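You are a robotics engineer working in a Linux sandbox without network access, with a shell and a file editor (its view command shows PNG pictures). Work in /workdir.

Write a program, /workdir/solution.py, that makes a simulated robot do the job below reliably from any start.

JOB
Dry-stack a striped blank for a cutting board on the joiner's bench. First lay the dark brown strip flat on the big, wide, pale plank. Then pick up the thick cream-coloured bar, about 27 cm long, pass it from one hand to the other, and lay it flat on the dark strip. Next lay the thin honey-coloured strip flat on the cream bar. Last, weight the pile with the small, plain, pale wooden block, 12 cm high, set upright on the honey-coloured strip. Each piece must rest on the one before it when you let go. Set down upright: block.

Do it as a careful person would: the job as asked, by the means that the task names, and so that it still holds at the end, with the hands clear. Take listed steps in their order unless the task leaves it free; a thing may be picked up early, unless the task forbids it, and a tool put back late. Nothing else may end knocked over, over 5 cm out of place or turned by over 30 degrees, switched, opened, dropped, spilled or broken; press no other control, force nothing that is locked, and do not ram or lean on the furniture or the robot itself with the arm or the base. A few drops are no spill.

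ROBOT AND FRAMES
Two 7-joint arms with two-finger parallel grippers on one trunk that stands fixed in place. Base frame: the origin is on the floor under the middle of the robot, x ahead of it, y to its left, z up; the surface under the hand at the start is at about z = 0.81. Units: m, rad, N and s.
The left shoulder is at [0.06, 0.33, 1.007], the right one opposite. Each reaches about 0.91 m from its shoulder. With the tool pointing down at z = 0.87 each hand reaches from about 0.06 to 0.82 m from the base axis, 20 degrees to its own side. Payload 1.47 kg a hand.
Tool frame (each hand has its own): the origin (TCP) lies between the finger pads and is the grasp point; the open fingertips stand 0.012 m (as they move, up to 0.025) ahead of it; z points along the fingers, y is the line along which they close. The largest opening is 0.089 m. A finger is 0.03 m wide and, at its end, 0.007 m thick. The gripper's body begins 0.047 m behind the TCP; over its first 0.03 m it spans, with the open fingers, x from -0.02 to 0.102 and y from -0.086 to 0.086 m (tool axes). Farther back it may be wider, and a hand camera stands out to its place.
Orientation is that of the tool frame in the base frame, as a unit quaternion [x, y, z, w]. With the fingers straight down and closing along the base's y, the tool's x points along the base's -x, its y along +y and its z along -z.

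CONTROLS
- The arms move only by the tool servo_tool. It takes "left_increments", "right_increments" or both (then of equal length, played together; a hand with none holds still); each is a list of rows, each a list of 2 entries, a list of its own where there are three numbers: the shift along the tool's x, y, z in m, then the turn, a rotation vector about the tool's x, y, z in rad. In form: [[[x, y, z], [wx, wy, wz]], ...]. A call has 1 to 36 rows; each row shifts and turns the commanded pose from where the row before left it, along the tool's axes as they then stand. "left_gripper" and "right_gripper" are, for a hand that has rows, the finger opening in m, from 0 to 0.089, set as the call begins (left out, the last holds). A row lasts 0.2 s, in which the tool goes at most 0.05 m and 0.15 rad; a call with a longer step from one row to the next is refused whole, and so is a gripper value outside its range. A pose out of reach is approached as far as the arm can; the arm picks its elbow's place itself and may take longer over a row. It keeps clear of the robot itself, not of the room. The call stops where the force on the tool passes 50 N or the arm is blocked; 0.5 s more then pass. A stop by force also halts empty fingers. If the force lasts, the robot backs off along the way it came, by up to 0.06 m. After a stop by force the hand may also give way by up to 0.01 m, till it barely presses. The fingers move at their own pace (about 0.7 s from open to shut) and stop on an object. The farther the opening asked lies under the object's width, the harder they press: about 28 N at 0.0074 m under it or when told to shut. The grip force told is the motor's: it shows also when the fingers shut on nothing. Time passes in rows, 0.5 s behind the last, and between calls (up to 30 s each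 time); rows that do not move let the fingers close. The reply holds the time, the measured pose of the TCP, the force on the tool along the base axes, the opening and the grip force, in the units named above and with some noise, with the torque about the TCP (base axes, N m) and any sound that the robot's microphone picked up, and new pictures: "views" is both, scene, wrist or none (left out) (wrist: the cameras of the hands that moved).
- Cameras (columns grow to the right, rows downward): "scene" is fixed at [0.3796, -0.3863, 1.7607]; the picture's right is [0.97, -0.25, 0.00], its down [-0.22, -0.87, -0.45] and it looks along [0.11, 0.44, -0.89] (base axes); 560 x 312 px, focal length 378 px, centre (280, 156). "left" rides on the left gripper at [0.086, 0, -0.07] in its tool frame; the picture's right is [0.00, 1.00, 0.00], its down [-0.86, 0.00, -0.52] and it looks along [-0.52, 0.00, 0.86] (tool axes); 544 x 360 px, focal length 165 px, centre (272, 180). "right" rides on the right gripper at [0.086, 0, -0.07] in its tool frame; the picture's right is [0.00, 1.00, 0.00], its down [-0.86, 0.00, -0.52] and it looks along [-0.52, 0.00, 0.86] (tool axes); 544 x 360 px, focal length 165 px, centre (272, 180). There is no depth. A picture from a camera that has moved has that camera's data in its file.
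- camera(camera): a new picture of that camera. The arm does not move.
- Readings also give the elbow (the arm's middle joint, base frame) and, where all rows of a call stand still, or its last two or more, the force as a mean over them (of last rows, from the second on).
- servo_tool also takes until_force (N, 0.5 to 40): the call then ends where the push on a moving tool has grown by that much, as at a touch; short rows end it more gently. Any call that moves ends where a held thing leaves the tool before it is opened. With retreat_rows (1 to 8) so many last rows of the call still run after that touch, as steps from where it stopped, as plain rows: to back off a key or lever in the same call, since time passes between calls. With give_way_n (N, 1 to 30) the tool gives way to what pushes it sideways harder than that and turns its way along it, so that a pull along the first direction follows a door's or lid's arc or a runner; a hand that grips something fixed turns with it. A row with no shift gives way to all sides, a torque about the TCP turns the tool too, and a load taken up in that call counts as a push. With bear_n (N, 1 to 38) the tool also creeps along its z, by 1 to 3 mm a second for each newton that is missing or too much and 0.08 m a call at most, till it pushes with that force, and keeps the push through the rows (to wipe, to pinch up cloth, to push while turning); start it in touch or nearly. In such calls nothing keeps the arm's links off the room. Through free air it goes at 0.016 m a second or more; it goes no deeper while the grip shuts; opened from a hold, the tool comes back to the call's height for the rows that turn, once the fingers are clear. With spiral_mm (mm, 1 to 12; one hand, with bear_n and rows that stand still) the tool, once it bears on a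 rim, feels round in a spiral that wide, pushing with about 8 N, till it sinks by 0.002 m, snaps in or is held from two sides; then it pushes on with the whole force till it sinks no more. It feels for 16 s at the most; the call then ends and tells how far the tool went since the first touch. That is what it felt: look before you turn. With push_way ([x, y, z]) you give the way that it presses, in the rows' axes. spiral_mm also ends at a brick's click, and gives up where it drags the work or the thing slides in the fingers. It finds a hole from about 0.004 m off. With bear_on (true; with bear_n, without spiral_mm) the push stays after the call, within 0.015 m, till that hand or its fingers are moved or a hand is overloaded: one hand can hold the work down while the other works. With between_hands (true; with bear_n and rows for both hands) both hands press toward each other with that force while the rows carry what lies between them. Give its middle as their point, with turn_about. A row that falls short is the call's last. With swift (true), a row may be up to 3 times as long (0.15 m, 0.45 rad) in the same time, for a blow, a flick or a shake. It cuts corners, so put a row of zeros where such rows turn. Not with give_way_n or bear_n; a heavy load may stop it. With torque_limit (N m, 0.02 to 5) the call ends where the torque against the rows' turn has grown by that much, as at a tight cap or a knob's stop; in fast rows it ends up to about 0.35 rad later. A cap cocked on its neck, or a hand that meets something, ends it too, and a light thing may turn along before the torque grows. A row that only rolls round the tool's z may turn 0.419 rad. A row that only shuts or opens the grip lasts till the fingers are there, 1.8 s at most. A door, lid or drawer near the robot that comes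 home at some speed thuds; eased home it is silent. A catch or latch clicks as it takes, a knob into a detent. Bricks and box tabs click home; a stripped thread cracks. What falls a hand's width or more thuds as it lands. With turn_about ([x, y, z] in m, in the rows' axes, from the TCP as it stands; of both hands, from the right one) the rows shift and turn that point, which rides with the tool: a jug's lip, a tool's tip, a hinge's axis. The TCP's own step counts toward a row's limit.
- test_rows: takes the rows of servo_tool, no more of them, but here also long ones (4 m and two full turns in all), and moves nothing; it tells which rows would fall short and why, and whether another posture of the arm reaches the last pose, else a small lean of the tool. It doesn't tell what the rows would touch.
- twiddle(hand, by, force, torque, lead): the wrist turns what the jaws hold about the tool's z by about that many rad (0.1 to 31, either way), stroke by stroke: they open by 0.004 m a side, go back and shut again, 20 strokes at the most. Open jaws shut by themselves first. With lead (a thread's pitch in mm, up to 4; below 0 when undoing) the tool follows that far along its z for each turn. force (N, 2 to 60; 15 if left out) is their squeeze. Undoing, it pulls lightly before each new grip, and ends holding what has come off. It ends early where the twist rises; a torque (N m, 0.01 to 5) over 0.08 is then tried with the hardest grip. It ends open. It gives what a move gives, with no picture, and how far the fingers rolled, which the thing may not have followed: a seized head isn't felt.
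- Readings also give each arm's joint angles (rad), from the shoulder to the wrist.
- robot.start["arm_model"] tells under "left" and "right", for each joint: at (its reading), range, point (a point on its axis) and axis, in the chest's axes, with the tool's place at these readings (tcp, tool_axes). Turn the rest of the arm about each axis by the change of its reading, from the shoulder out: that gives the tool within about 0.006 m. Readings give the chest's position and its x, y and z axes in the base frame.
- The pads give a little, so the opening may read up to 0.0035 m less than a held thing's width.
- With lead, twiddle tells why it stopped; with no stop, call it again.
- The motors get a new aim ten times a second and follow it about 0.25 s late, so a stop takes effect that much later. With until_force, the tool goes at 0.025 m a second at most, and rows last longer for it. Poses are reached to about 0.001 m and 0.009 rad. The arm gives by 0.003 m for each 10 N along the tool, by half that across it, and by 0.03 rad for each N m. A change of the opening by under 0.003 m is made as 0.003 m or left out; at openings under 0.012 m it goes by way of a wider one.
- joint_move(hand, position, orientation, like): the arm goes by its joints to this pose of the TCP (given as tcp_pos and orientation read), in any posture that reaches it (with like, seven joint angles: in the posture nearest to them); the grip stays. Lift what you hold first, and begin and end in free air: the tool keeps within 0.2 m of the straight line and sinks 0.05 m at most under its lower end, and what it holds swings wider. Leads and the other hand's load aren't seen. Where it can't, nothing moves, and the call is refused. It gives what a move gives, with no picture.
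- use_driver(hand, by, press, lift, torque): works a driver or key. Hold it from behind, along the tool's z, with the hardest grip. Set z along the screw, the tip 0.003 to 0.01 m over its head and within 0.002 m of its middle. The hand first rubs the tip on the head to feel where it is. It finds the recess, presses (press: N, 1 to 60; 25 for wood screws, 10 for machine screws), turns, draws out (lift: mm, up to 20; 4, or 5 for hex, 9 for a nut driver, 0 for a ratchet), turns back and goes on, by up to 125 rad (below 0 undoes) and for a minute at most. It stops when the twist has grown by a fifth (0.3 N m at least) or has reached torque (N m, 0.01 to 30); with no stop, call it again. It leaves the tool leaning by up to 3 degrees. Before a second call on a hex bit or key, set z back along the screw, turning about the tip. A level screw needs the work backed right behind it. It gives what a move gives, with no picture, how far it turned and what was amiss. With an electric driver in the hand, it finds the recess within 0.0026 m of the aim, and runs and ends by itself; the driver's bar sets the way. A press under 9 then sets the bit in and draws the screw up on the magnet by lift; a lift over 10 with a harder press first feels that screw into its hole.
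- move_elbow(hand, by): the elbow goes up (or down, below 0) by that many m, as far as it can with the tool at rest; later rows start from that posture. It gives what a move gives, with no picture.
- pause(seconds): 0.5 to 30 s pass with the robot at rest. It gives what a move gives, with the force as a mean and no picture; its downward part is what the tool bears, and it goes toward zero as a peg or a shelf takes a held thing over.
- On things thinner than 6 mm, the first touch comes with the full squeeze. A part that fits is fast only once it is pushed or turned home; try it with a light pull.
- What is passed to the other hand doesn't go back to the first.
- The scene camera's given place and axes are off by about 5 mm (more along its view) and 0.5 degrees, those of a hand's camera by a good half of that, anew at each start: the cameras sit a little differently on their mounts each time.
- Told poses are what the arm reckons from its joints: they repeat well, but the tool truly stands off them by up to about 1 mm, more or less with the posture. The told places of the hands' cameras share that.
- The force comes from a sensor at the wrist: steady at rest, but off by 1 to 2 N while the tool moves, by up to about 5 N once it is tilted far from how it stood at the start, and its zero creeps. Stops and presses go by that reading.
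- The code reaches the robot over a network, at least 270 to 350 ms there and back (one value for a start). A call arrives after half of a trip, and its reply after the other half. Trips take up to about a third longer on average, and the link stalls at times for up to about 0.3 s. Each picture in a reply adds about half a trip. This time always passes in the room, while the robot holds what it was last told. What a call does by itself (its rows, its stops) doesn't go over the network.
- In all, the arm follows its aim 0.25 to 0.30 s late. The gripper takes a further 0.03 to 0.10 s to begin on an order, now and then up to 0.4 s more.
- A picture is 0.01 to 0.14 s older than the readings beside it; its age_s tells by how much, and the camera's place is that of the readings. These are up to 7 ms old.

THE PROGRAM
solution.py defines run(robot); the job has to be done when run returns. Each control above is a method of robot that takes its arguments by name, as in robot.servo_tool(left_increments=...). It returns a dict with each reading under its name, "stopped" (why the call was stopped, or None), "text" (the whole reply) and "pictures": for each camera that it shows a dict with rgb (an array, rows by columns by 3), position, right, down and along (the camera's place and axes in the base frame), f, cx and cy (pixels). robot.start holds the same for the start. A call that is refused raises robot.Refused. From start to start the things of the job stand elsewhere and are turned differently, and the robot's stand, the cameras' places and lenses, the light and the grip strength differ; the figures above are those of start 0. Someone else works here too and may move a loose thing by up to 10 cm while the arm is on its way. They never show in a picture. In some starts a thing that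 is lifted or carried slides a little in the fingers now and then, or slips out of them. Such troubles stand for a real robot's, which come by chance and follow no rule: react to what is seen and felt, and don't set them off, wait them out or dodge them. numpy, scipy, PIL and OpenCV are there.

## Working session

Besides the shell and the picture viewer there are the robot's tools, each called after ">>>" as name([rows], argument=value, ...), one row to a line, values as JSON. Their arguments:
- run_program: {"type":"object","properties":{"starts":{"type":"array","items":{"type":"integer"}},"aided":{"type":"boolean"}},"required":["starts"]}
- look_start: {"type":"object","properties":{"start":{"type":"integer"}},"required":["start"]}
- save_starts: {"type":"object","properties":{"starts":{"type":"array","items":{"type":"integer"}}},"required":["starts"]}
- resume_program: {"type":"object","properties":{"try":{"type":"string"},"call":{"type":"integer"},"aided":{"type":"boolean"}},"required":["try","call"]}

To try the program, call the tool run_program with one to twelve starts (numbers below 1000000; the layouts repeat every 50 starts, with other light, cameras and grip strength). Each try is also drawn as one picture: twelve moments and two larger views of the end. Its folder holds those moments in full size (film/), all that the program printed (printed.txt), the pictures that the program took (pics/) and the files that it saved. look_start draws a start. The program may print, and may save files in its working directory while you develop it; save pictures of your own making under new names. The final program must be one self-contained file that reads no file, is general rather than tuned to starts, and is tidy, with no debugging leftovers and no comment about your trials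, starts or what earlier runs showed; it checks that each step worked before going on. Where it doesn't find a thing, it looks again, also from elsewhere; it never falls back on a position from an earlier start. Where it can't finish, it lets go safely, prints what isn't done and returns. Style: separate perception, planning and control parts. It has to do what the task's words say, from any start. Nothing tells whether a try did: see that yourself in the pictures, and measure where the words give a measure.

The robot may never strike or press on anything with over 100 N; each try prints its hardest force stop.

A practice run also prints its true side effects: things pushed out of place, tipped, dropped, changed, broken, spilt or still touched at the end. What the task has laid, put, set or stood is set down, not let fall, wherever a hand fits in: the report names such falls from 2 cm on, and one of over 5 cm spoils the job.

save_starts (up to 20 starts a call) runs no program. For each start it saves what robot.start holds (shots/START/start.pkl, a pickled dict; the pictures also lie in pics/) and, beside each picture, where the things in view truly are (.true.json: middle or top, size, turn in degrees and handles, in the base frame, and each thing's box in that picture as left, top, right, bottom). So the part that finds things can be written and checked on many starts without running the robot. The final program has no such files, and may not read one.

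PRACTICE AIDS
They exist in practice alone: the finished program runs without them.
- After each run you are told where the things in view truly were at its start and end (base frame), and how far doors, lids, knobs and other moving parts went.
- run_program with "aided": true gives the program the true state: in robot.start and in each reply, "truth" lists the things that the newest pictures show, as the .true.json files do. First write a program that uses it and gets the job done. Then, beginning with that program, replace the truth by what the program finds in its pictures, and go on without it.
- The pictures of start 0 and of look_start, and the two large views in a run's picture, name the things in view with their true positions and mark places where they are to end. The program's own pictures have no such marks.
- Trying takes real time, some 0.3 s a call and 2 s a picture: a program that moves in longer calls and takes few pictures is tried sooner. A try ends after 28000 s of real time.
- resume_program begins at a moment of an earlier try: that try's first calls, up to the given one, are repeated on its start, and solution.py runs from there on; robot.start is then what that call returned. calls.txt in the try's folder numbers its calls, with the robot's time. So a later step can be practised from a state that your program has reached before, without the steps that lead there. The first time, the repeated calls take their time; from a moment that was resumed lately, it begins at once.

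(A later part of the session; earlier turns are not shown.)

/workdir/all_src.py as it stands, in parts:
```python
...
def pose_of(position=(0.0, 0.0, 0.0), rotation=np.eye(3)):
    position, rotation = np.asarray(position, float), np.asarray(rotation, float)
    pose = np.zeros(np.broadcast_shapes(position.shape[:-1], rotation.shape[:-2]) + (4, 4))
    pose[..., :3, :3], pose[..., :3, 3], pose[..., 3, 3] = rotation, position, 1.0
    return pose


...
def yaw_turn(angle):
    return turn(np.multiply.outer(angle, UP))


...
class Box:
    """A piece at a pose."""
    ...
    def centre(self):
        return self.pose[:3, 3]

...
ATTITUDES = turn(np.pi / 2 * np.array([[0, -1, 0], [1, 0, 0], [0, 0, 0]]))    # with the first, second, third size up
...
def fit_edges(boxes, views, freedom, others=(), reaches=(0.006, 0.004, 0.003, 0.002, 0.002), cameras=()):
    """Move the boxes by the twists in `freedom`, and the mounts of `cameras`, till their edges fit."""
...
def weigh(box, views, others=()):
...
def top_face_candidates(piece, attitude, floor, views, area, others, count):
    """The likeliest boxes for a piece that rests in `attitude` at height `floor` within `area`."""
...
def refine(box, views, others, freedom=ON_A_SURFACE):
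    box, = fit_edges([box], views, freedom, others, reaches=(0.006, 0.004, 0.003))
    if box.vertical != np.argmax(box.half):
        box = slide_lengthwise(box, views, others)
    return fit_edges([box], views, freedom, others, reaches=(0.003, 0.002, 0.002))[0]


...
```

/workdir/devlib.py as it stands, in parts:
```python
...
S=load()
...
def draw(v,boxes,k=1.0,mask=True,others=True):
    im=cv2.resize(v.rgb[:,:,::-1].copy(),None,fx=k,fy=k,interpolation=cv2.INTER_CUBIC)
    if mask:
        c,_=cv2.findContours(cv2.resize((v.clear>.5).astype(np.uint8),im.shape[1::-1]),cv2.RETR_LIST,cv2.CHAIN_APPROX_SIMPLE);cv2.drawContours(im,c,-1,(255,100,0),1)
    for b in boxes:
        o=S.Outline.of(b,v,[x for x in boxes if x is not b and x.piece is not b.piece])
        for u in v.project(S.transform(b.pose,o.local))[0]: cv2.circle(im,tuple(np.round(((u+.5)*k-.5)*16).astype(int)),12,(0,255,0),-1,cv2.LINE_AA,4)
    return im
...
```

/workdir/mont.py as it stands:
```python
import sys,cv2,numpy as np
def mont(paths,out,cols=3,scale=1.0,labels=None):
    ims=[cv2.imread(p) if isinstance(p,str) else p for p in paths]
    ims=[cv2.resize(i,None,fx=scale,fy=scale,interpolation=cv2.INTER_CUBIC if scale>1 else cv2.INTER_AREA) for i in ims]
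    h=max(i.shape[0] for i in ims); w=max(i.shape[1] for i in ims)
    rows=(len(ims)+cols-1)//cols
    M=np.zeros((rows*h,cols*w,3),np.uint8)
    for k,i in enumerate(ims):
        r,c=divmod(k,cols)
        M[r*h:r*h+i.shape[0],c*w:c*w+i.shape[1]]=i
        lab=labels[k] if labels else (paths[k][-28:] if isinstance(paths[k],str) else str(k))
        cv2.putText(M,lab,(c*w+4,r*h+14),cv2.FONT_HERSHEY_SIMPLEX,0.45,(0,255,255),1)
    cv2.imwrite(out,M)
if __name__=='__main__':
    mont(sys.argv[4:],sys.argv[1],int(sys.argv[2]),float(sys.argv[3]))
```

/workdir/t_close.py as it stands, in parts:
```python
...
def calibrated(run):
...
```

```bash
cd /workdir && cat dev_tail.py dev_fault.py t_fall.py lg.sh devlib.py t_close.py env.sh; ls runs
```

```text
# ---- development logging (not part of the final program)
import pickle as _pk, time as _time, traceback as _tb
_NAMES={'maple plank':PLANK,'walnut strip':WALNUT,'maple offcut':BAR,'oak strip':OAK,'beech block':BLOCK}
class _Log:
    def __init__(s,robot):
        s.r=robot;s.start=robot.start;s.Refused=robot.Refused;s.L=[('start',{},robot.start)];s.truth={};s.f=open('dev.txt','w');s.note(robot.start)
    def note(s,r):
        for t in r.get('truth') or []:
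            if t['name'] in _NAMES:
                p=_NAMES[t['name']];o=s.truth.get(p);s.truth[p]=t
                if o and np.linalg.norm(np.subtract(o['centre'],t['centre']))>.004 and p not in [q for q,_ in _job.held.values()] :
                    s.say('TRUTH',p.name,o['centre'],o['yaw'],'->',t['centre'],t['yaw'],t.get('tilt'))
    def say(s,*a): print(len(s.L)-1,*a,file=s.f,flush=True)
    def __getattr__(s,name):
        def call(**k):
            r=getattr(s.r,name)(**k);s.L.append((name,k,r));s.note(r)
            if name=='servo_tool':
                h='left' if 'left_increments' in k else 'right'
                s.say(' .',h[0],len(k[h+'_increments']),{a:b for a,b in k.items() if 'incr' not in a} or '',np.round(r[h+'_tcp_pos'],3),'F',np.round(r[h+'_contact_force'],1),'op %.4f %.0fN'%(r[h+'_opening'],r[h+'_grasp_force']),'t%.0f'%r['time_s'],r['stopped'] or '',r.get('sound') or '')
            if name=='pause': s.say(' p',*[np.round(r[h+k],2) for h in HANDS for k in('_contact_force','_ft_torque') if r[h+'_opening']<.0885 or r[h+'_tcp_pos'][2]<1.05])
            if name=='joint_move': s.say(' j',k['hand'][0],np.round(r[k['hand']+'_joint angles'],2),'t%.0f'%r['time_s'],r['stopped'] or '')
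            return r
        return call
    def err(s,b):
        t=s.truth.get(b.piece)
        if not t: return str(np.round(b.centre,3))
        a=np.degrees(np.arctan2(b.axes[1,0],b.axes[0,0]))-t['yaw']-(90 if b.piece is BLOCK else 0)
        return 'err(%.1f %.1f %.1f | %.1f) tilt %.1f/%s'%(*((b.centre-t['centre'])*1e3),(a+90)%180-90,np.degrees(b.tilt),t.get('tilt'))
_SN=[]
def _snap(name):
    old=globals()[name]
    def new(*a,**k):
        j=_job;_SN.append(dict(i=len(_log.L)-1,fn=name,boxes={p.name:b.pose for p,b in j.boxes.items()},held={h:(p.name,dict(g.__dict__)) for h,(p,g) in j.held.items()},laid=[p.name for p in j.laid],front=j.front,H=np.float32(j.clutter.heights)));return old(*a,**k)
    globals()[name]=new
_snap('plan_pick');_snap('plan_put')
def _describe(g,box):
    f=(box.pose@g.pose);lean=np.degrees(np.arccos(min(1,-f[2,2])))
    return 'w%.0f+%.0f off%+.0f lean%.0f cam%s'%(g.width*1e3,(g.opening-g.width)*1e3,g.pose[0,3]*1e3,lean,'T' if f[2,0]>.01 else 'U' if f[2,0]<-.01 else '-')
def _wrap(name,report,owner=None):
    old=getattr(owner,name) if owner else globals()[name]
    def new(*a,**k):
        t=_time.process_time();r=old(*a,**k);text=report(r,*a,**k)
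        if text: _log.say(name,text,'[%.1fs]'%(_time.process_time()-t))
        return r
    setattr(owner,name,new) if owner else globals().__setitem__(name,new)
_ev=lambda e:'e%.2f t%.2f s%.2f =%.2f'%(e.edges,e.tint,e.seen,e.score)
_wrap('find_pieces',lambda r,v,c:'; '.join(_log.err(b)+' '+_ev(weigh(b,v,[o for o in r if o is not b])) for b in r))
_wrap('relocate',lambda r,b,v,o,*a,**k:'%s %dv moved %.1f %s %s'%(b.piece.name,len(v),gap_between(b,r[0])*1e3,_log.err(r[0]),_ev(r[1])))
Job.sight.__defaults__=(relocate,)
_wrap('nudge',lambda r,b,v,o:'%s moved %.1f %s %s'%(b.piece.name,gap_between(b,r[0])*1e3,_log.err(r[0]),_ev(r[1])))
_wrap('bench_front',lambda r,*a:'%.3f'%r)
_wrap('find_fallen',lambda r,p,v,o:'%s %s %s'%(p.name,_log.err(r[0]),_ev(r[1])))
_wrap('plan_pick',lambda r,s,h,ro,la,b,*a,**k:'%s %s %.1f %s'%(b.piece.name,h,r.cost,r.grasp and _describe(r.grasp,b)))
_wrap('plan_drag',lambda r,s,ro,b,sh:'%.1f %s'%(r.cost,np.round(sh,3)))
_wrap('plan_put',lambda r,*a,**k:'%.1f'%r.cost)
_wrap('plan_travel',lambda r,*a,**k:r.cost>1.5 and '%.1f'%r.cost)
_wrap('check_grip',lambda r,j,h,v:v and '%s %s %s'%(h,_log.err(j.in_hand(h)),_ev(weigh(j.in_hand(h),v,j.others(j.held[h][0])))),Job)
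MAX_SETBACKS=6
def run(robot):
    global _log,_job,print
    _log=_Log(robot);_job=Job(_log);_p=print
    print=lambda *a,**k:_p(*a,**k) if k else (_p(*a),_log.say('##',*a))
    try: _job.run()
    except Exception: _log.say(_tb.format_exc());raise
    finally:
        _log.say('cpu %.0f'%_time.process_time())
        for _,_,r in _log.L:
            for p in r.get('pictures',{}).values(): p['rgb']=cv2.imencode('.png',np.ascontiguousarray(p['rgb']))[1]
        _pk.dump(_SN,open('snap.pkl','wb'))
        _pk.dump(_log.L,open('log.pkl','wb'))

# ---- fault injection (development only): let go of pieces part way through their carry
def _inject():
    old=Job.carry;st={}
    def carry(j,hand,spots,offer=False):
        if not st:
            rng=np.random.default_rng(int(abs(np.sum(j.body.robot.start['left_joint angles']))*1e6));st['rng']=rng
            st['todo']=[(BLOCK,False),[(WALNUT,False),(BAR,True),(BAR,False),(OAK,False)][rng.integers(4)]]
        piece,grasp=j.held[hand];rng=st['rng']
        if (piece,offer) not in st['todo']: return old(j,hand,spots,offer)
        st['todo'].remove((piece,offer))
        plan=plan_put(j.rehearsal(hand),hand,j.room(hand),piece,grasp,j.spots(j.in_hand(hand)),offer)
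        k=max(2,int(len(plan.path)*rng.uniform(.2,1.1)));j.body.follow(hand,plan.path[:k],CARRY_PACE)
        if piece is BLOCK and j.body.pose(hand)[0,3]<j.front+.3:
            a=rng.uniform(0,6.3);j.body.go(hand,twisted(j.body.pose(hand),np.array([0,0,.012,.35*np.cos(a),.35*np.sin(a),0])),CARRY_PACE)
        j.body.set_fingers(hand,WIDE_OPEN);_log.say('FAULT',piece.name,np.round(j.in_hand(hand).centre,3))
        raise Trouble('injected slip')
    Job.carry=carry
_inject()
MAX_SETBACKS=10
"""find_again after setbacks in logged runs."""
from t_close import *
import time
ev=lambda e:'e%.2f t%.2f s%.2f=%.2f'%(e.edges,e.tint,e.seen,e.score)
run,last=sys.argv[1],int(sys.argv[2]);L,V,cams=calibrated(run)
idx=[k for k in sorted(V) if k<=last][-12:];vs=[V[k]() for k in idx];tb={}
for k in sorted(V):
    if k<=last: tb.update(true_boxes(L[k][2].get('truth') or []))
for name in sys.argv[3:]:
    p=getattr(S,name);oth=[x for x in tb.values() if x.piece is not p];t=time.time()
    b,e=S.find_fallen(p,vs,oth);print(run,name,err(b,tb[p]),'dz %.1f tilt %.1f'%((b.centre-tb[p].centre)[2]*1e3,np.degrees(b.tilt)),ev(e),'%.0fs'%(time.time()-t),flush=True)
# compact dev log without survey moves: lg.sh RUN [from] [to]
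awk -v a=${2:-0} -v b=${3:-9999} '$1+0>=a && $1+0<=b' runs/$1/dev.txt | grep -v "gripper': 0.089} .*N t[0-9]* *$" | grep -v '^[0-9]*  j .*t[0-9]* *$' | sed "s/np.float64//; s/; the commanded pose is now the measured one//; s/'left_gripper'/g/; s/'right_gripper'/g/; s/ tilt 0.0\/0//; s/the force on the tool changed by as much as was asked/TOUCH/; s/  */ /g" | cut -c1-190
import glob,pickle,importlib,types,sys,numpy as np,cv2
from scipy.spatial.transform import Rotation
def load():
    m=types.ModuleType('S');sys.modules['S']=m
    src=''.join(open(f).read() for f in sorted(glob.glob('/workdir/src/*.py')))
    open('/workdir/all_src.py','w').write(src)
    exec(compile(src,'/workdir/all_src.py','exec'),m.__dict__);return m
S=load()
NAMES={'maple plank':S.PLANK,'walnut strip':S.WALNUT,'maple offcut':S.BAR,'oak strip':S.OAK,'beech block':S.BLOCK}
def true_boxes(things):
    o={}
    for t in things:
        if t['name'] in NAMES:
            p=NAMES[t['name']];o[p]=S.Box(p,S.pose_of(t['centre'],S.yaw_turn(np.radians(t['yaw']+(90 if p is S.BLOCK else 0)))))
    return o
def tool(r,h): return S.pose_of(r[h+'_tcp_pos'],Rotation.from_quat(r[h+'_orientation']).as_matrix())
def views_of(L,start=True):
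    st=L[0][1];arms={h:S.Arm(h,st) for h in S.HANDS};cams={h:S.Camera() for h in S.HANDS};V=[]
    for tag,r in L[0 if start else 1:]:
        for h in S.HANDS:
            if h in r.get('pictures',{}):
                o=S.OTHER[h]
                sp=np.concatenate([arms[o].spheres(np.array(r[o+'_joint angles'])),S.placed_spheres(tool(r,o),S.hand_spheres(r[o+'_opening']))])
                v=S.View(cams[h],r['pictures'][h],tool(r,h),r[h+'_opening'],sp);v.rgb=r['pictures'][h]['rgb'];v.hand=h;V.append(v)
    return V,cams
def draw(v,boxes,k=1.0,mask=True,others=True):
    im=cv2.resize(v.rgb[:,:,::-1].copy(),None,fx=k,fy=k,interpolation=cv2.INTER_CUBIC)
    if mask:
        c,_=cv2.findContours(cv2.resize((v.clear>.5).astype(np.uint8),im.shape[1::-1]),cv2.RETR_LIST,cv2.CHAIN_APPROX_SIMPLE);cv2.drawContours(im,c,-1,(255,100,0),1)
    for b in boxes:
        o=S.Outline.of(b,v,[x for x in boxes if x is not b and x.piece is not b.piece])
        for u in v.project(S.transform(b.pose,o.local))[0]: cv2.circle(im,tuple(np.round(((u+.5)*k-.5)*16).astype(int)),12,(0,255,0),-1,cv2.LINE_AA,4)
    return im
def err(b,t):
    a=np.degrees(np.arctan2(b.axes[1,0],b.axes[0,0])-np.arctan2(t.axes[1,0],t.axes[0,0]));a=(a+90)%180-90
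    return '(%5.1f %5.1f %4.1f)'%(*((b.centre-t.centre)[:2]*1e3),a)

def fitted(n,pat='runs/005_start%d'):
    L=pickle.load(open(pat%n+'/log.pkl','rb'));V,cams=views_of(L,False)
    P,M,W=pickle.load(open(pat%n+'/fit.pkl','rb'))
    for c,m,w in zip(cams.values(),M,W): c.mount=m;c.white=w
    return L,V,[S.Box(p,x) for p,x in zip(S.PILE,P)]
def draw_map(Hm,things,k=4):
    im=cv2.applyColorMap(np.uint8(np.clip((Hm-S.BENCH_Z)/0.2*255,0,255)),cv2.COLORMAP_JET)*(Hm>0)[...,None].astype(np.uint8)
    im=cv2.resize(im,None,fx=k,fy=k,interpolation=cv2.INTER_NEAREST)
    for t in things:
        if 'size' not in t or t['centre'][2]>1.1 or t['centre'][2]<0.8: continue
        c=np.array([[a*t['size'][0]/2,b*t['size'][1]/2,0] for a,b in ((-1,-1),(-1,1),(1,1),(1,-1))])@S.yaw_turn(np.radians(t['yaw'])).T+t['centre']
        cv2.polylines(im,[np.int32((c-S.Clutter.CORNER)[:,[1,0]]/0.01*k)],True,(255,255,255),1)
    return np.ascontiguousarray(im[::-1,::-1])
def load_log(run):
    L=pickle.load(open(f'runs/{run}/log.pkl','rb'))
    for _,_,r in L:
        for p in r.get('pictures',{}).values():
            if p['rgb'].ndim<3: p['rgb']=cv2.imdecode(p['rgb'],1)
    return L
def log_views(L):
    """index -> View, plus cameras; each view has .truth (boxes) and .state"""
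    st=L[0][2];arms={h:S.Arm(h,st) for h in S.HANDS};cams={h:S.Camera() for h in S.HANDS};V={};r=st
    for i,(name,k,rep) in enumerate(L):
        if name!='camera': r=rep
        if name=='camera':
            h=k['camera'];o=S.OTHER[h]
            V[i]=(lambda h=h,o=o,r=r,rep=rep:_mk(cams,arms,h,o,r,rep))
    return V,cams
def _mk(cams,arms,h,o,r,rep):
    sp=np.concatenate([arms[o].spheres(np.array(r[o+'_joint angles'])),S.placed_spheres(tool(r,o),S.hand_spheres(r[o+'_opening']))])
    v=S.View(cams[h],rep['pictures'][h],tool(r,h),min(r[h+'_opening'],.089),sp);v.rgb=rep['pictures'][h]['rgb'];v.hand=h;v.state=r;v.things=rep.get('truth') or [];v.truth=true_boxes(v.things);return v
"""Evidence of true and displaced beliefs in logged single views."""
from devlib import *
rng=np.random.default_rng(0)
def calibrated(run):
    L=load_log(run);V,cams=log_views(L);idx=sorted(V)
    f=f'runs/{run}/cal.pkl'
    first=[V[i]() for i in idx[:12]]
    if not __import__('os').path.exists(f):
        S.find_pieces(first,list(cams.values()));pickle.dump([c.mount for c in cams.values()],open(f,'wb'))
    for c,m in zip(cams.values(),pickle.load(open(f,'rb'))): c.mount=m
    S.balance_white(first)
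    return L,V,cams
def parts(box,v,others):
    o=S.Outline.of(box,v,others);s=o.strength(v,box.pose)
    return ' '.join('%.2f/%-3d'%(s[o.follows==a].mean() if (o.follows==a).any() else 0,(o.follows==a).sum()) for a in range(3))
if __name__=='__main__':
    run=sys.argv[1];L,V,cams=calibrated(run);piece=getattr(S,sys.argv[2])
    for i in map(int,sys.argv[3:]):
        v=V[i]();tb=v.truth;b=tb[piece];oth=[x for x in tb.values() if x is not b]
        f,=S.fit_edges([b],[v],S.ON_A_SURFACE,oth);e=S.weigh(f,[v],oth)
        r,e2=S.relocate(b,[v],oth)
        print(i,'true',err(f,b),parts(f,v,oth),'e%.2f t%.2f s%.2f'%(e.edges,e.tint,e.seen),'| reloc',err(r,b),'%.2f'%e2.score)
        o=[]
        for d in ((.05,0),(-.05,0),(0,.05),(0,-.025),(.03,.03)):
            g=b.at(S.shifted(b.pose,b.axes@(*d,0)));f,=S.fit_edges([g],[v],S.ON_A_SURFACE,oth);e=S.weigh(f,[v],oth);o.append('e%.2f t%.2f'%(e.edges,e.tint))
        print('      ghosts',*o,sep=' | ')
export OMP_NUM_THREADS=1 OPENBLAS_NUM_THREADS=1
003_start2
004_start35
005_start0
005_start10
005_start15
005_start2
005_start21
005_start25
005_start27
005_start28
005_start30
005_start38
005_start5
005_start7
006_start0
006_start16
007_start6
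008_start14
008_start22
008_start3
008_start9
009_start14
009_start3
009_start9
010_start14
011_start10
011_start14
011_start25
011_start26
011_start30
011_start38
012_start0
012_start2
012_start26
012_start38
013_start1
013_start11
013_start4
013_start5
013_start7
013_start8
014_start1
014_start12
014_start13
014_start15
014_start17
014_start8
```

```bash
cd /workdir && . ./env.sh && sh lg.sh 014_start17 165 240; python3 - <<'E'
from t_close import *
L,V,cams=calibrated('014_start17')
idx=[k for k in sorted(V) if k<=215][-12:];print(idx)
for t in L[idx[0]][2]['truth']: print(t['name'],t['centre'],t.get('size'),t['yaw'],t.get('tilt'))
E
```

```text
165 . r 8 [0.367 0.189 0.944] F [-0.2 0.6 -0.1] op 0.0711 0N t398 
170 relocate plank 3v moved 2.7 err(-1.8 0.2 0.0 | 0.0) e0.62 t0.93 s0.62 =0.62 [0.1s]
170 relocate honey strip 3v moved 0.8 err(-0.1 -1.1 0.0 | 0.6) e0.66 t0.65 s0.74 =0.63 [0.1s]
170 ## The honey strip is laid.
170 plan_pick block left 1.3 w40+34 off+2 lean15 camT [3.4s]
170 plan_pick block right 1.3 None [1.1s]
171 . l 16 [0.562 0.145 1.021] F [-0.7 0.1 -0.6] op 0.0885 0N t416 
172 relocate block 1v moved 2.5 err(-0.5 -1.1 0.0 | 0.0) e0.51 t0.88 s1.00 =0.51 [0.0s]
173 . l 1 {g: 0.07400000000000001} [0.562 0.145 1.021] F [-0.6 0. -0.5] op 0.0737 0N t418 
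174 . l 8 [0.577 0.133 0.959] F [-0.6 0. -0.2] op 0.0737 0N t420 
175 nudge block moved 0.6 err(-0.4 -0.5 0.0 | 0.4) e0.48 t0.52 s1.00 =0.40 [0.0s]
176 . l 3 [0.577 0.133 0.953] F [-0.4 0.1 -0.2] op 0.0737 0N t422 
177 . l 15 {'until_force': 5.0} [0.588 0.123 0.906] F [-0.7 0. -0.1] op 0.0737 0N t426 
178 . l 1 {g: 0.025} [0.588 0.123 0.907] F [ 0.3 -0.2 -0.5] op 0.0399 24N t428 
179 . l 7 [0.588 0.124 0.932] F [-0.8 -0.1 -3. ] op 0.0399 24N t430 
180 check_grip left err(-0.3 -0.0 0.4 | 0.4) e0.49 t0.08 s0.07 =0.11 [0.1s]
180 plan_put 0.6 [0.4s]
181 . l 12 [0.449 0.18 1.007] F [-0.3 0.6 -2.4] op 0.0399 24N t434 
182 . l 6 [0.449 0.18 1.019] F [-0.2 1.4 -1.2] op 0.0399 24N t436 
183 TRUTH honey strip [0.37, 0.188, 0.873] -97.0 -> [0.363, 0.187, 0.873] -99.0 0
183 FAULT block [0.44 0.17 0.985]
183 ## Setback: injected slip.
215 relocate plank 12v moved 2.9 err(0.8 -0.2 0.0 | 0.4) e0.56 t0.80 s0.92 =0.56 [0.6s]
215 relocate block 12v moved 1.0 err(7.5 86.4 25.0 | -1.1) tilt 0.0/90 e0.11 t0.61 s1.00 =0.10 [2.4s]
215 find_fallen block err(-101.6 619.9 -35.0 | -84.7) tilt 90.0/90 e0.28 t0.83 s1.00 =0.28 [107.2s]
215 relocate honey strip 12v moved 2.1 err(4.8 -0.5 0.0 | 2.3) e0.36 t0.64 s1.00 =0.34 [0.4s]
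215 find_fallen honey strip err(0.7 0.2 0.0 | 0.1) e0.54 t0.67 s1.00 =0.53 [25.1s]
215 plan_pick block left 5.5 w70+13 off-0 lean24 camU [13.6s]
215 plan_pick block right 5.5 None [0.4s]
216 . l 29 [0.328 0.785 0.944] F [-0.5 0.9 0.4] op 0.0889 0N t536 
217 relocate block 1v moved 31.1 err(-104.6 589.2 -35.0 | -88.5) tilt 90.0/90 e0.17 t0.19 s1.00 =0.08 [0.5s]
217 ## Setback: the block is not where it was.
[189, 191, 193, 195, 197, 199, 203, 205, 207, 209, 211, 213]
walnut strip [0.37, 0.187, 0.837] [0.28, 0.05, 0.014] -96.0 0
maple plank [0.387, 0.306, 0.82] [0.66, 0.2, 0.02] 84.0 0
maple offcut [0.371, 0.188, 0.855] [0.27, 0.06, 0.022] 84.0 0
oak strip [0.363, 0.187, 0.873] [0.24, 0.05, 0.014] -99.0 0
beech block [0.432, 0.083, 0.865] [0.04, 0.07, 0.12] 176.0 90
joiner mallet [0.474, -0.355, 0.875] [0.082, 0.261, 0.131] -90.0 0
bench holdfast [0.476, -0.429, 0.879] [0.05, 0.272, 0.14] -90.0 0
ear muffs [0.65, 0.341, 0.878] [0.161, 0.085, 0.136] -75.0 0
long pine plank [0.77, 0.25, 1.202] [2.55, 0.24, 0.035] -90.0 0
long padauk plank [0.73, 0.45, 1.235] [2.0, 0.14, 0.03] -90.0 0
dowel jig [0.61, 0.536, 0.875] [0.09, 0.09, 0.13] -85.0 0
```

```bash
cd /workdir && . ./env.sh && cat show.py && python3 show.py 1.2 014_start17 189 193 199 205 209 213
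```

```text
from devlib import *
from mont import mont
T=[];N=[]
for a in sys.argv[2:]:
    if '_' in a: L=load_log(a);continue
    T.append(list(L[int(a)][2]['pictures'].values())[0]['rgb'][...,::-1].copy());N.append(a)
mont(T,'v/a.png',3 if len(T)>4 else 2,float(sys.argv[1]),labels=N)
```

View /workdir/v/a.png

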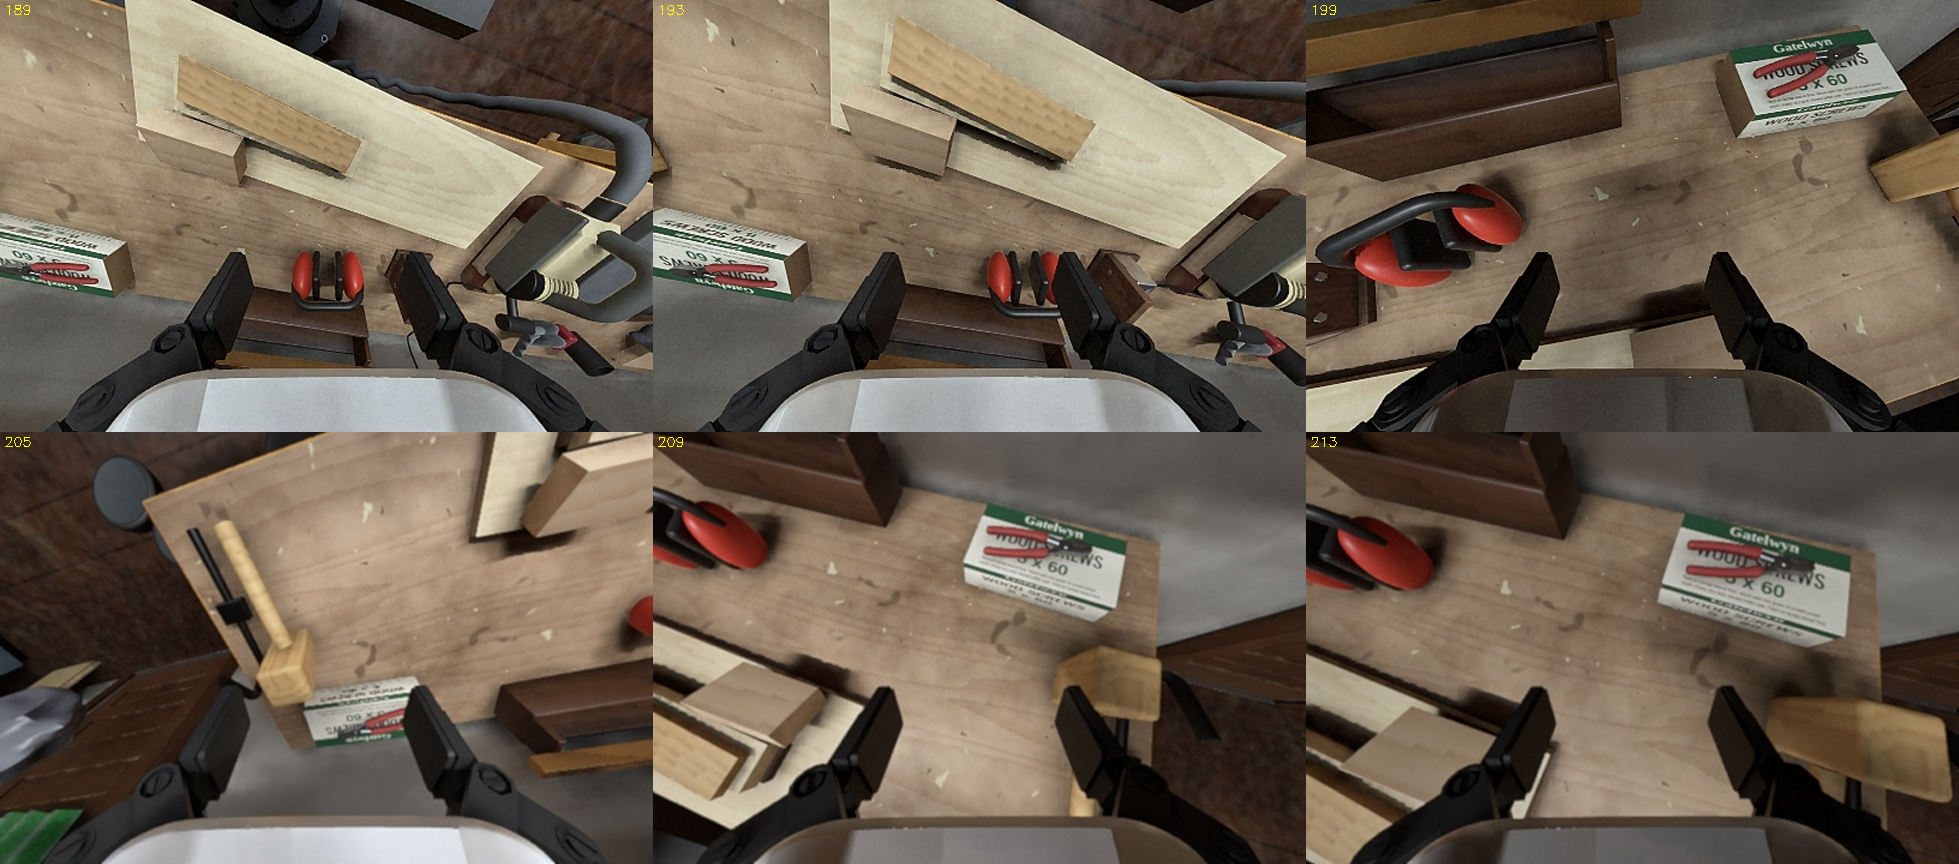

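```bash
cd /workdir && . ./env.sh && cat > t_f17.py <<'E'
from t_close import *
import time
ev=lambda e:'e%.2f t%.2f s%.2f=%.2f'%(e.edges,e.tint,e.seen,e.score)
L,V,cams=calibrated('014_start17')
idx=[k for k in sorted(V) if k<=215][-12:];vs=[V[k]() for k in idx]
tb=vs[0].truth;oth=[b for p,b in tb.items() if p is not S.BLOCK]
c=np.array([.432,.083,.865])
for y in (176,86):
    b=S.Box(S.BLOCK,S.pose_of(c,S.yaw_turn(np.radians(y))@S.ATTITUDES[0]))
    print(y,ev(S.weigh(b,vs,oth)),ev(S.weigh(S.refine(b,vs,oth),vs,oth)))
for floor in (0.81,0.828,0.83,0.846):
    t=time.time();C=S.top_face_candidates(S.BLOCK,S.ATTITUDES[0],floor,vs,S.BENCH_AREA,oth,12)
    print(floor,'%.1fs'%(time.time()-t),[tuple(np.round(b.centre[:2],3)) for b in C].__str__().replace('np.float64',''))
E
python3 t_f17.py
```

```text
176 e0.12 t0.88 s1.00=0.12 e0.17 t0.89 s1.00=0.17
86 e0.18 t0.94 s1.00=0.18 e0.21 t0.94 s1.00=0.21
0.81 4.2s [((0.764), (0.62)), ((0.72), (0.492)), ((0.744), (0.62)), ((0.328), (-0.296)), ((0.716), (0.344)), ((0.328), (-0.312)), ((0.328), (-0.356)), ((0.688), (0.52)), ((0.696), (0.536)), ((0.352), (-0.088)), ((0.548), (0.5)), ((0.328), (-0.268))]
0.828 2.8s [((0.716), (0.484)), ((0.512), (0.536)), ((0.432), (0.084)), ((0.336), (0.62)), ((0.332), (-0.28)), ((0.6), (0.656)), ((0.628), (0.688)), ((0.496), (0.408)), ((0.416), (0.084)), ((0.332), (-0.26)), ((0.748), (0.588)), ((0.32), (0.62))]
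0.83 4.1s [((0.72), (0.496)), ((0.712), (0.476)), ((0.512), (0.532)), ((0.432), (0.084)), ((0.348), (0.616)), ((0.496), (0.424)), ((0.332), (-0.28)), ((0.632), (0.688)), ((0.332), (-0.26)), ((0.496), (0.408)), ((0.604), (0.66)), ((0.684), (0.508))]
0.846 3.5s [((0.356), (-0.108)), ((0.432), (0.092)), ((0.6), (0.644)), ((0.608), (0.668)), ((0.316), (-0.148)), ((0.512), (0.52)), ((0.716), (0.484)), ((0.428), (0.06)), ((0.356), (-0.148)), ((0.708), (0.468)), ((0.336), (-0.232)), ((0.336), (-0.204))]
```

```bash
cd /workdir && . ./env.sh && cat > t_f17.py <<'E'
from t_close import *
from mont import mont
import time
ev=lambda e:'e%.2f t%.2f s%.2f=%.2f'%(e.edges,e.tint,e.seen,e.score)
L,V,cams=calibrated('014_start17')
idx=[k for k in sorted(V) if k<=215][-12:];vs=[V[k]() for k in idx]
tb=vs[0].truth;oth=[b for p,b in tb.items() if p is not S.BLOCK]
print([t for t in vs[0].things if 'block' in t['name']])
C=S.top_face_candidates(S.BLOCK,S.ATTITUDES[0],0.83,vs,[(.33,.53),(0,.2)],oth,3)
for b in C:
    r=S.refine(b,vs,oth);print(np.round(b.centre,3),np.round(b.axes,2).tolist(),ev(S.weigh(b,vs,oth)),np.round(r.centre,3),ev(S.weigh(r,vs,oth)))
    r2=S.refine(S.fit_edges([b],vs,S.ANYHOW,oth,S.WIDE_REACHES)[0],vs,oth,S.ANYHOW);print('   ',np.round(r2.centre,3),np.round(r2.axes,2).tolist(),ev(S.weigh(r2,vs,oth)))
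r=S.refine(C[0],vs,oth)
mont([draw(vs[k],[r,*oth],1.2) for k in (0,2,6,8,9,11)],'v/a.png',3,1.0)
E
python3 t_f17.py
```

```text
[{'name': 'beech block', 'centre': [0.432, 0.083, 0.865], 'size': [0.04, 0.07, 0.12], 'yaw': 176.0, 'tilt': 90, 'foot_top_z': [0.83, 0.901]}]
[0.43  0.084 0.865] [[0.0, -1.0, -0.0], [0.0, 0.0, -1.0], [1.0, 0.0, 0.0]] e0.16 t0.92 s1.00=0.16 [0.432 0.084 0.865] e0.17 t0.93 s1.00=0.17
    [0.436 0.082 0.874] [[-0.11, -0.99, -0.06], [0.01, 0.06, -1.0], [0.99, -0.11, 0.0]] e0.21 t0.92 s1.00=0.21
[0.414 0.088 0.865] [[0.0, -0.99, -0.1], [0.0, 0.1, -0.99], [1.0, 0.0, 0.0]] e0.14 t0.90 s1.00=0.14 [0.413 0.087 0.865] e0.15 t0.90 s1.00=0.15
    [0.413 0.083 0.86 ] [[-0.1, -0.99, -0.07], [0.04, 0.07, -1.0], [0.99, -0.1, 0.03]] e0.17 t0.91 s1.00=0.17
[0.47  0.068 0.865] [[0.0, 0.0, -1.0], [0.0, 1.0, 0.0], [1.0, 0.0, 0.0]] e0.07 t0.80 s1.00=0.07 [0.449 0.068 0.865] e0.13 t0.81 s1.00=0.13
    [0.448 0.066 0.873] [[-0.06, 0.07, -1.0], [-0.07, 0.99, 0.07], [1.0, 0.08, -0.06]] e0.13 t0.87 s1.00=0.13
```

View /workdir/v/a.png

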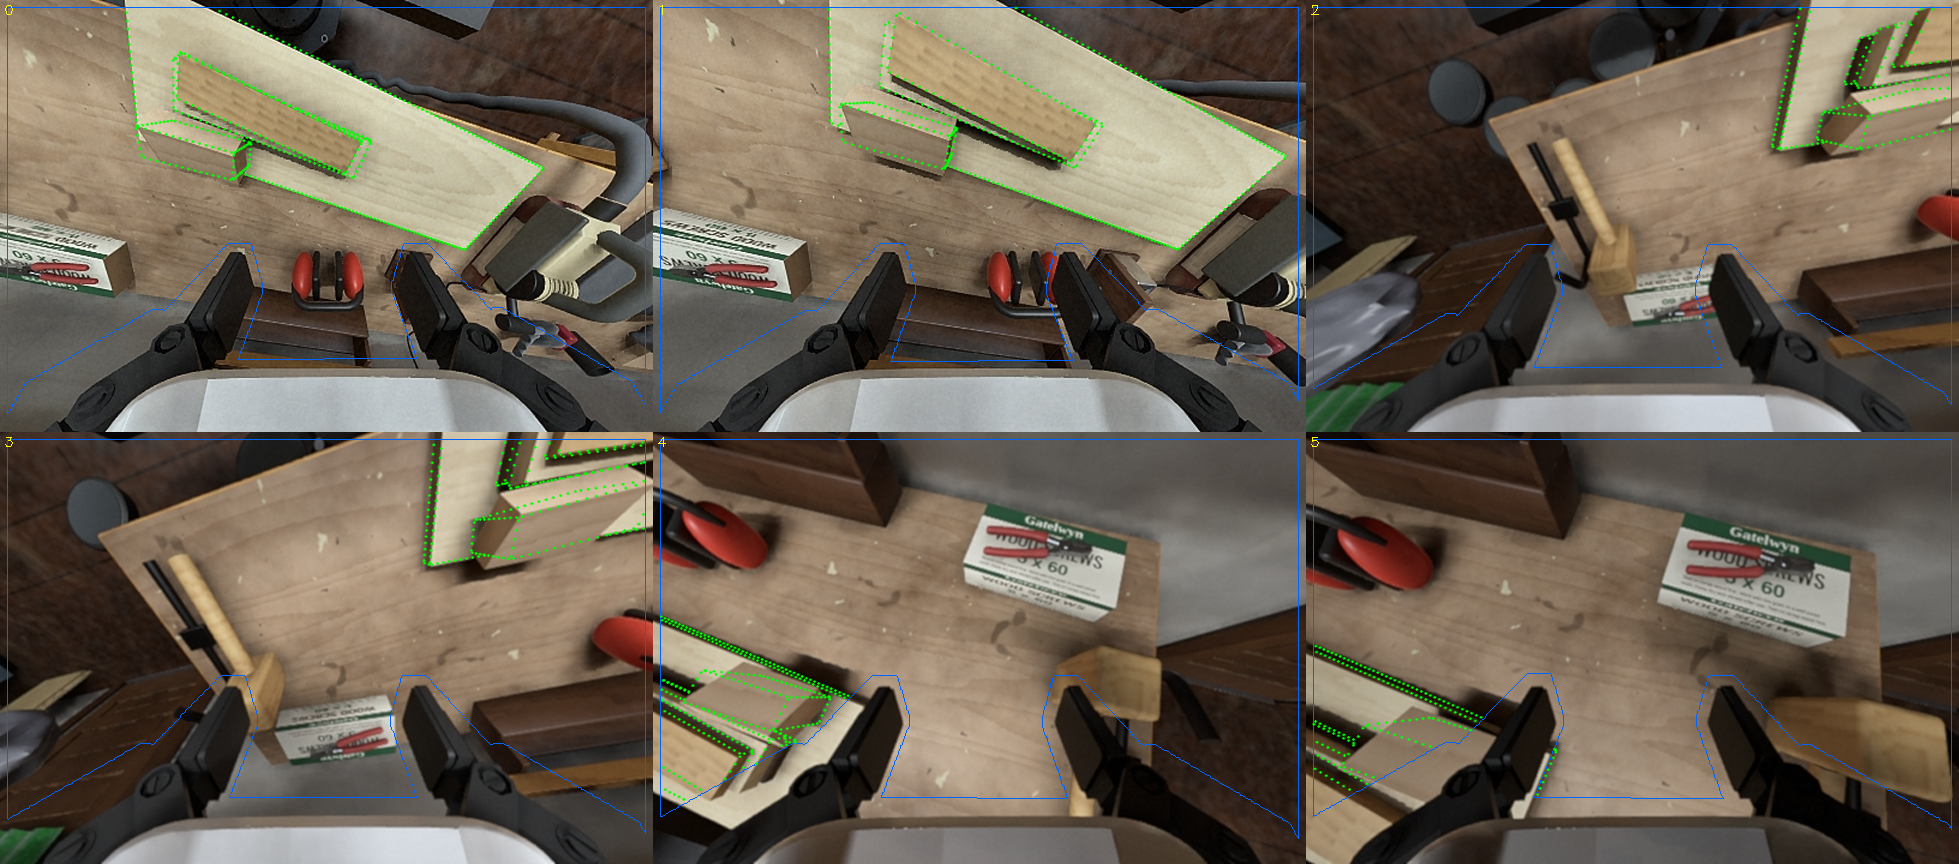

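```bash
cd /workdir && grep -H find_fallen runs/*/dev.txt | sed 's/runs\///; s/\/dev.txt:/ /' | cut -c1-150; grep -H "FAULT\|left the\|leaves\|left its" runs/*/dev.txt | sed 's/runs\///; s/\/dev.txt:/ /' | cut -c1-200; cat ed.py
```

```text
006_start16 103 find_fallen dark strip err(0.1 -0.1 0.0 | 0.2) tilt 0.0/0 e0.51 t0.70 s1.00 =0.51 [4.5s]
006_start16 312 find_fallen block err(0.7 -0.8 0.0 | 1.0) tilt 0.0/0 e0.44 t0.94 s1.00 =0.44 [44.0s]
006_start16 351 find_fallen block err(0.8 -0.7 0.0 | 0.9) tilt 0.0/0 e0.44 t0.94 s1.00 =0.44 [53.2s]
013_start1 96 find_fallen block err(0.9 0.4 0.0 | 0.1) tilt 0.0/0 e0.45 t0.95 s1.00 =0.45 [48.9s]
013_start1 206 find_fallen block err(0.6 0.3 0.0 | 0.6) tilt 90.0/90 e0.47 t0.94 s1.00 =0.47 [74.2s]
013_start11 247 find_fallen block err(0.3 -0.1 0.0 | -7.5) tilt 90.0/90 e0.49 t0.97 s1.00 =0.49 [67.0s]
013_start11 332 find_fallen block err(-0.2 0.2 0.0 | -89.4) tilt 90.0/90 e0.48 t0.97 s1.00 =0.48 [58.4s]
013_start11 388 find_fallen block err(-110.7 531.3 -60.0 | -86.5) tilt 90.0/0 e0.30 t0.86 s1.00 =0.30 [59.2s]
013_start11 388 find_fallen cream bar err(-53.1 -27.8 40.8 | 0.7) tilt 5.1/0 e0.28 t0.62 s0.89 =0.26 [20.7s]
013_start11 388 find_fallen dark strip err(380.9 34.0 55.1 | 2.5) tilt 1.8/0 e0.24 t0.27 s1.00 =0.14 [19.6s]
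013_start11 420 find_fallen block err(-0.8 -0.4 0.5 | 0.7) tilt 1.0/0 e0.49 t0.94 s1.00 =0.49 [72.0s]
013_start11 420 find_fallen cream bar err(-53.7 -27.8 39.5 | 0.3) tilt 5.3/0 e0.30 t0.61 s0.88 =0.28 [17.3s]
013_start11 420 find_fallen dark strip err(380.8 33.1 55.2 | 2.5) tilt 2.1/0 e0.24 t0.27 s1.00 =0.13 [20.5s]
013_start4 242 find_fallen block err(-0.2 0.0 0.0 | 15.1) tilt 90.0/90 e0.52 t0.96 s1.00 =0.52 [64.7s]
013_start7 183 find_fallen honey strip err(-0.4 -0.5 0.0 | 0.6) tilt 0.0/0 e0.50 t0.63 s0.70 =0.47 [13.9s]
013_start7 252 find_fallen block err(-1.6 -1.4 0.0 | -0.1) tilt 90.0/90 e0.52 t0.96 s1.00 =0.52 [58.2s]
013_start8 207 find_fallen block err(-1.2 0.6 0.0 | 7.5) tilt 90.0/90 e0.48 t0.94 s1.00 =0.48 [74.3s]
014_start1 96 find_fallen cream bar err(0.1 -0.7 0.0 | -0.1) tilt 8.6/8 e0.48 t0.96 s1.00 =0.48 [9.4s]
014_start12 208 find_fallen block err(0.4 -0.8 0.0 | -88.8) tilt 90.0/90 e0.50 t0.96 s1.00 =0.50 [99.8s]
014_start13 66 find_fallen block err(3.5 2.3 -0.0 | 0.9) tilt 0.0/0 e0.40 t0.91 s1.00 =0.40 [32.4s]
014_start13 151 find_fallen block err(3.5 2.3 -0.0 | 1.0) tilt 0.0/0 e0.40 t0.91 s1.00 =0.40 [73.0s]
014_start13 250 find_fallen block err(4.1 2.3 0.0 | 0.8) tilt 90.0/90 e0.42 t0.85 s1.00 =0.42 [102.5s]
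014_start15 72 find_fallen block err(-1.3 -0.5 0.0 | 0.4) tilt 0.0/0 e0.40 t0.91 s1.00 =0.40 [33.8s]
014_start15 72 find_fallen honey strip err(-1.7 -0.1 0.0 | 0.3) tilt 0.0/0 e0.45 t0.95 s1.00 =0.45 [13.2s]
014_start15 207 find_fallen block err(-0.8 -0.4 0.0 | 27.4) tilt 90.0/90 e0.44 t0.96 s1.00 =0.44 [103.8s]
014_start15 253 find_fallen block err(-0.1 -0.2 0.0 | 21.0) tilt 90.0/90 e0.44 t0.96 s1.00 =0.44 [68.2s]
014_start17 114 find_fallen block err(-2.4 0.6 0.0 | 0.1) tilt 0.0/0 e0.37 t0.90 s1.00 =0.37 [62.1s]
014_start17 215 find_fallen block err(-101.6 619.9 -35.0 | -84.7) tilt 90.0/90 e0.28 t0.83 s1.00 =0.28 [107.2s]
014_start17 215 find_fallen honey strip err(0.7 0.2 0.0 | 0.1) tilt 0.0/0 e0.54 t0.67 s1.00 =0.53 [25.1s]
014_start17 249 find_fallen block err(-99.4 620.5 -19.9 | -89.3) tilt 85.1/90 e0.30 t0.89 s1.00 =0.30 [73.0s]
014_start17 279 find_fallen block err(159.5 462.3 5.0 | 2.0) tilt 0.0/90 e0.30 t0.62 s0.77 =0.27 [51.9s]
014_start17 319 find_fallen block err(151.8 471.5 19.3 | 5.0) tilt 3.0/90 e0.36 t0.76 s0.67 =0.36 [55.6s]
014_start17 353 find_fallen block err(153.2 489.1 5.0 | 4.2) tilt 0.0/90 e0.28 t0.77 s0.77 =0.28 [53.4s]
014_start17 387 find_fallen block err(153.2 475.0 5.0 | 4.1) tilt 0.0/90 e0.32 t0.64 s0.87 =0.30 [54.0s]
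014_start17 423 find_fallen block err(156.9 489.4 5.0 | -1.8) tilt 0.0/90 e0.27 t0.83 s0.77 =0.27 [54.8s]
014_start17 457 find_fallen block err(148.7 473.0 9.0 | 10.3) tilt 4.7/90 e0.35 t0.64 s0.73 =0.33 [72.0s]
008_start3 38  . r 21  [ 0.416 -0.079  0.922] F [-0.3  0.   0.1] op 0.0349 0N t104 stopped in row 6 (right hand): the held thing left the tool; the commanded pose is now the measured one 
008_start3 38 ## Setback: the right hand was stopped: stopped in row 6 (right hand): the held thing left the tool; the commanded pose is now the measured one.
008_start3 122  . r 21  [0.392 0.002 0.922] F [-0.1 -0.3  0. ] op 0.0349 0N t298 stopped in row 10 (right hand): the held thing left the tool; the commanded pose is now the measured one 
008_start3 122 ## Setback: the right hand was stopped: stopped in row 10 (right hand): the held thing left the tool; the commanded pose is now the measured one.
008_start9 61  . l 27  [ 0.504 -0.18   0.925] F [-0.3 -0.3 -0.1] op 0.0452 0N t159 stopped in row 10 (left hand): the held thing left the tool; the commanded pose is now the measured one 
008_start9 61 ## Setback: the left hand was stopped: stopped in row 10 (left hand): the held thing left the tool; the commanded pose is now the measured one.
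009_start9 150  . l 28  [ 0.662 -0.065  0.895] F [-0.1 -0.1 -0.2] op 0.0352 0N t375 stopped in row 5 (left hand): the held thing left the tool; the commanded pose is now the measured one 
009_start9 150 ## Setback: the left hand was stopped: stopped in row 5 (left hand): the held thing left the tool; the commanded pose is now the measured one.
011_start10 139  . r 22  [0.601 0.007 0.878] F [ 0.1  0.3 -1.1] op 0.0353 0N t344 stopped in row 6 (right hand): the held thing left the tool; the commanded pose is now the measured one 
011_start10 139 ## Setback: the right hand was stopped: stopped in row 6 (right hand): the held thing left the tool; the commanded pose is now the measured one.
011_start26 39  . r 19  [ 0.464 -0.125  0.891] F [ 0.  -0.1  0.6] op 0.0348 0N t110 stopped in row 5 (right hand): the held thing left the tool; the commanded pose is now the measured one 
011_start26 39 ## Setback: the right hand was stopped: stopped in row 5 (right hand): the held thing left the tool; the commanded pose is now the measured one.
012_start26 39  . r 19  [0.418 0.041 0.89 ] F [-0.1 -0.4 -0.1] op 0.0348 0N t103 stopped in row 12 (right hand): the held thing left the tool; the commanded pose is now the measured one 
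012_start26 39 ## Setback: the right hand was stopped: stopped in row 12 (right hand): the held thing left the tool; the commanded pose is now the measured one.
012_start26 82  . r 11  [0.38  0.18  0.892] F [ 0.  -0.4 -0.2] op 0.0348 0N t199 stopped in row 11 (right hand): the held thing left the tool; the commanded pose is now the measured one 
012_start26 82 ## Setback: the right hand was stopped: stopped in row 11 (right hand): the held thing left the tool; the commanded pose is now the measured one.
013_start1 64 FAULT cream bar [ 0.457 -0.097  0.903]
013_start1 174 FAULT block [0.651 0.15  0.942]
013_start11 146 FAULT honey strip [0.484 0.189 0.916]
013_start11 215 FAULT block [0.5   0.18  0.986]
013_start11 300  . l 19  [0.54  0.109 0.923] F [-0.4 -0.2 -0.2] op 0.0549 0N t727 stopped in row 9 (left hand): the held thing left the tool; the commanded pose is now the measured one 
013_start11 300 ## Setback: the left hand was stopped: stopped in row 9 (left hand): the held thing left the tool; the commanded pose is now the measured one.
013_start4 139 FAULT honey strip [ 0.518 -0.135  0.876]
013_start5 276 FAULT cream bar [0.516 0.234 0.886]
013_start5 473 FAULT block [0.512 0.226 0.984]
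013_start7 63  . r 29  [ 0.454 -0.21   0.996] F [ 0.1 -0.2  0.5] op 0.0448 0N t166 stopped in row 11 (right hand): the held thing left the tool; the commanded pose is now the measured one 
013_start7 63 ## Setback: the right hand was stopped: stopped in row 11 (right hand): the held thing left the tool; the commanded pose is now the measured one.
013_start7 151 FAULT honey strip [0.301 0.101 0.932]
013_start7 220 FAULT block [0.447 0.173 0.984]
013_start8 106 FAULT honey strip [0.551 0.105 0.862]
013_start8 175 FAULT block [0.679 0.077 0.93 ]
014_start1 64 FAULT cream bar [ 0.455 -0.087  0.903]
014_start1 173 FAULT block [0.65  0.137 0.928]
014_start12 82 FAULT cream bar [0.488 0.207 0.885]
014_start12 175 FAULT block [0.524 0.193 0.972]
014_start13 119 FAULT cream bar [0.45  0.179 0.886]
014_start13 218 FAULT block [0.568 0.138 0.935]
014_start15 40 FAULT dark strip [0.387 0.159 0.873]
014_start15 175 FAULT block [0.587 0.203 0.957]
014_start15 264  . r 31  [ 0.463 -0.156  0.933] F [-0.1  0.   0.6] op 0.0544 0N t716 stopped in row 6 (right hand): the held thing left the tool; the commanded pose is now the measured one 
014_start15 264 ## Setback: the right hand was stopped: stopped in row 6 (right hand): the held thing left the tool; the commanded pose is now the measured one.
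014_start15 307  . r 32  [ 0.427 -0.12   0.943] F [ 0.3 -0.3  0.9] op 0.0544 0N t808 stopped in row 10 (right hand): the held thing left the tool; the commanded pose is now the measured one 
014_start15 307 ## Setback: the right hand was stopped: stopped in row 10 (right hand): the held thing left the tool; the commanded pose is now the measured one.
014_start17 82 FAULT cream bar [0.448 0.178 0.886]
014_start17 183 FAULT block [0.44  0.17  0.985]
014_start8 106 FAULT honey strip [0.553 0.105 0.861]
014_start8 174 FAULT block [0.668 0.078 0.917]
def sub(path,old,new,count=1):
    path=path if path.endswith('.py') else __import__('glob').glob(f'/workdir/src/{path}_*.py')[0]
    s=open(path).read();assert s.count(old)>=1,(path,old);open(path,'w').write(s.replace(old,new,count))
def between(path,a,b,new):
    path=path if path.endswith('.py') else __import__('glob').glob(f'/workdir/src/{path}_*.py')[0]
    s=open(path).read();i=s.index(a);j=s.index(b,i) if b else len(s);open(path,'w').write(s[:i]+new+s[j:])
```

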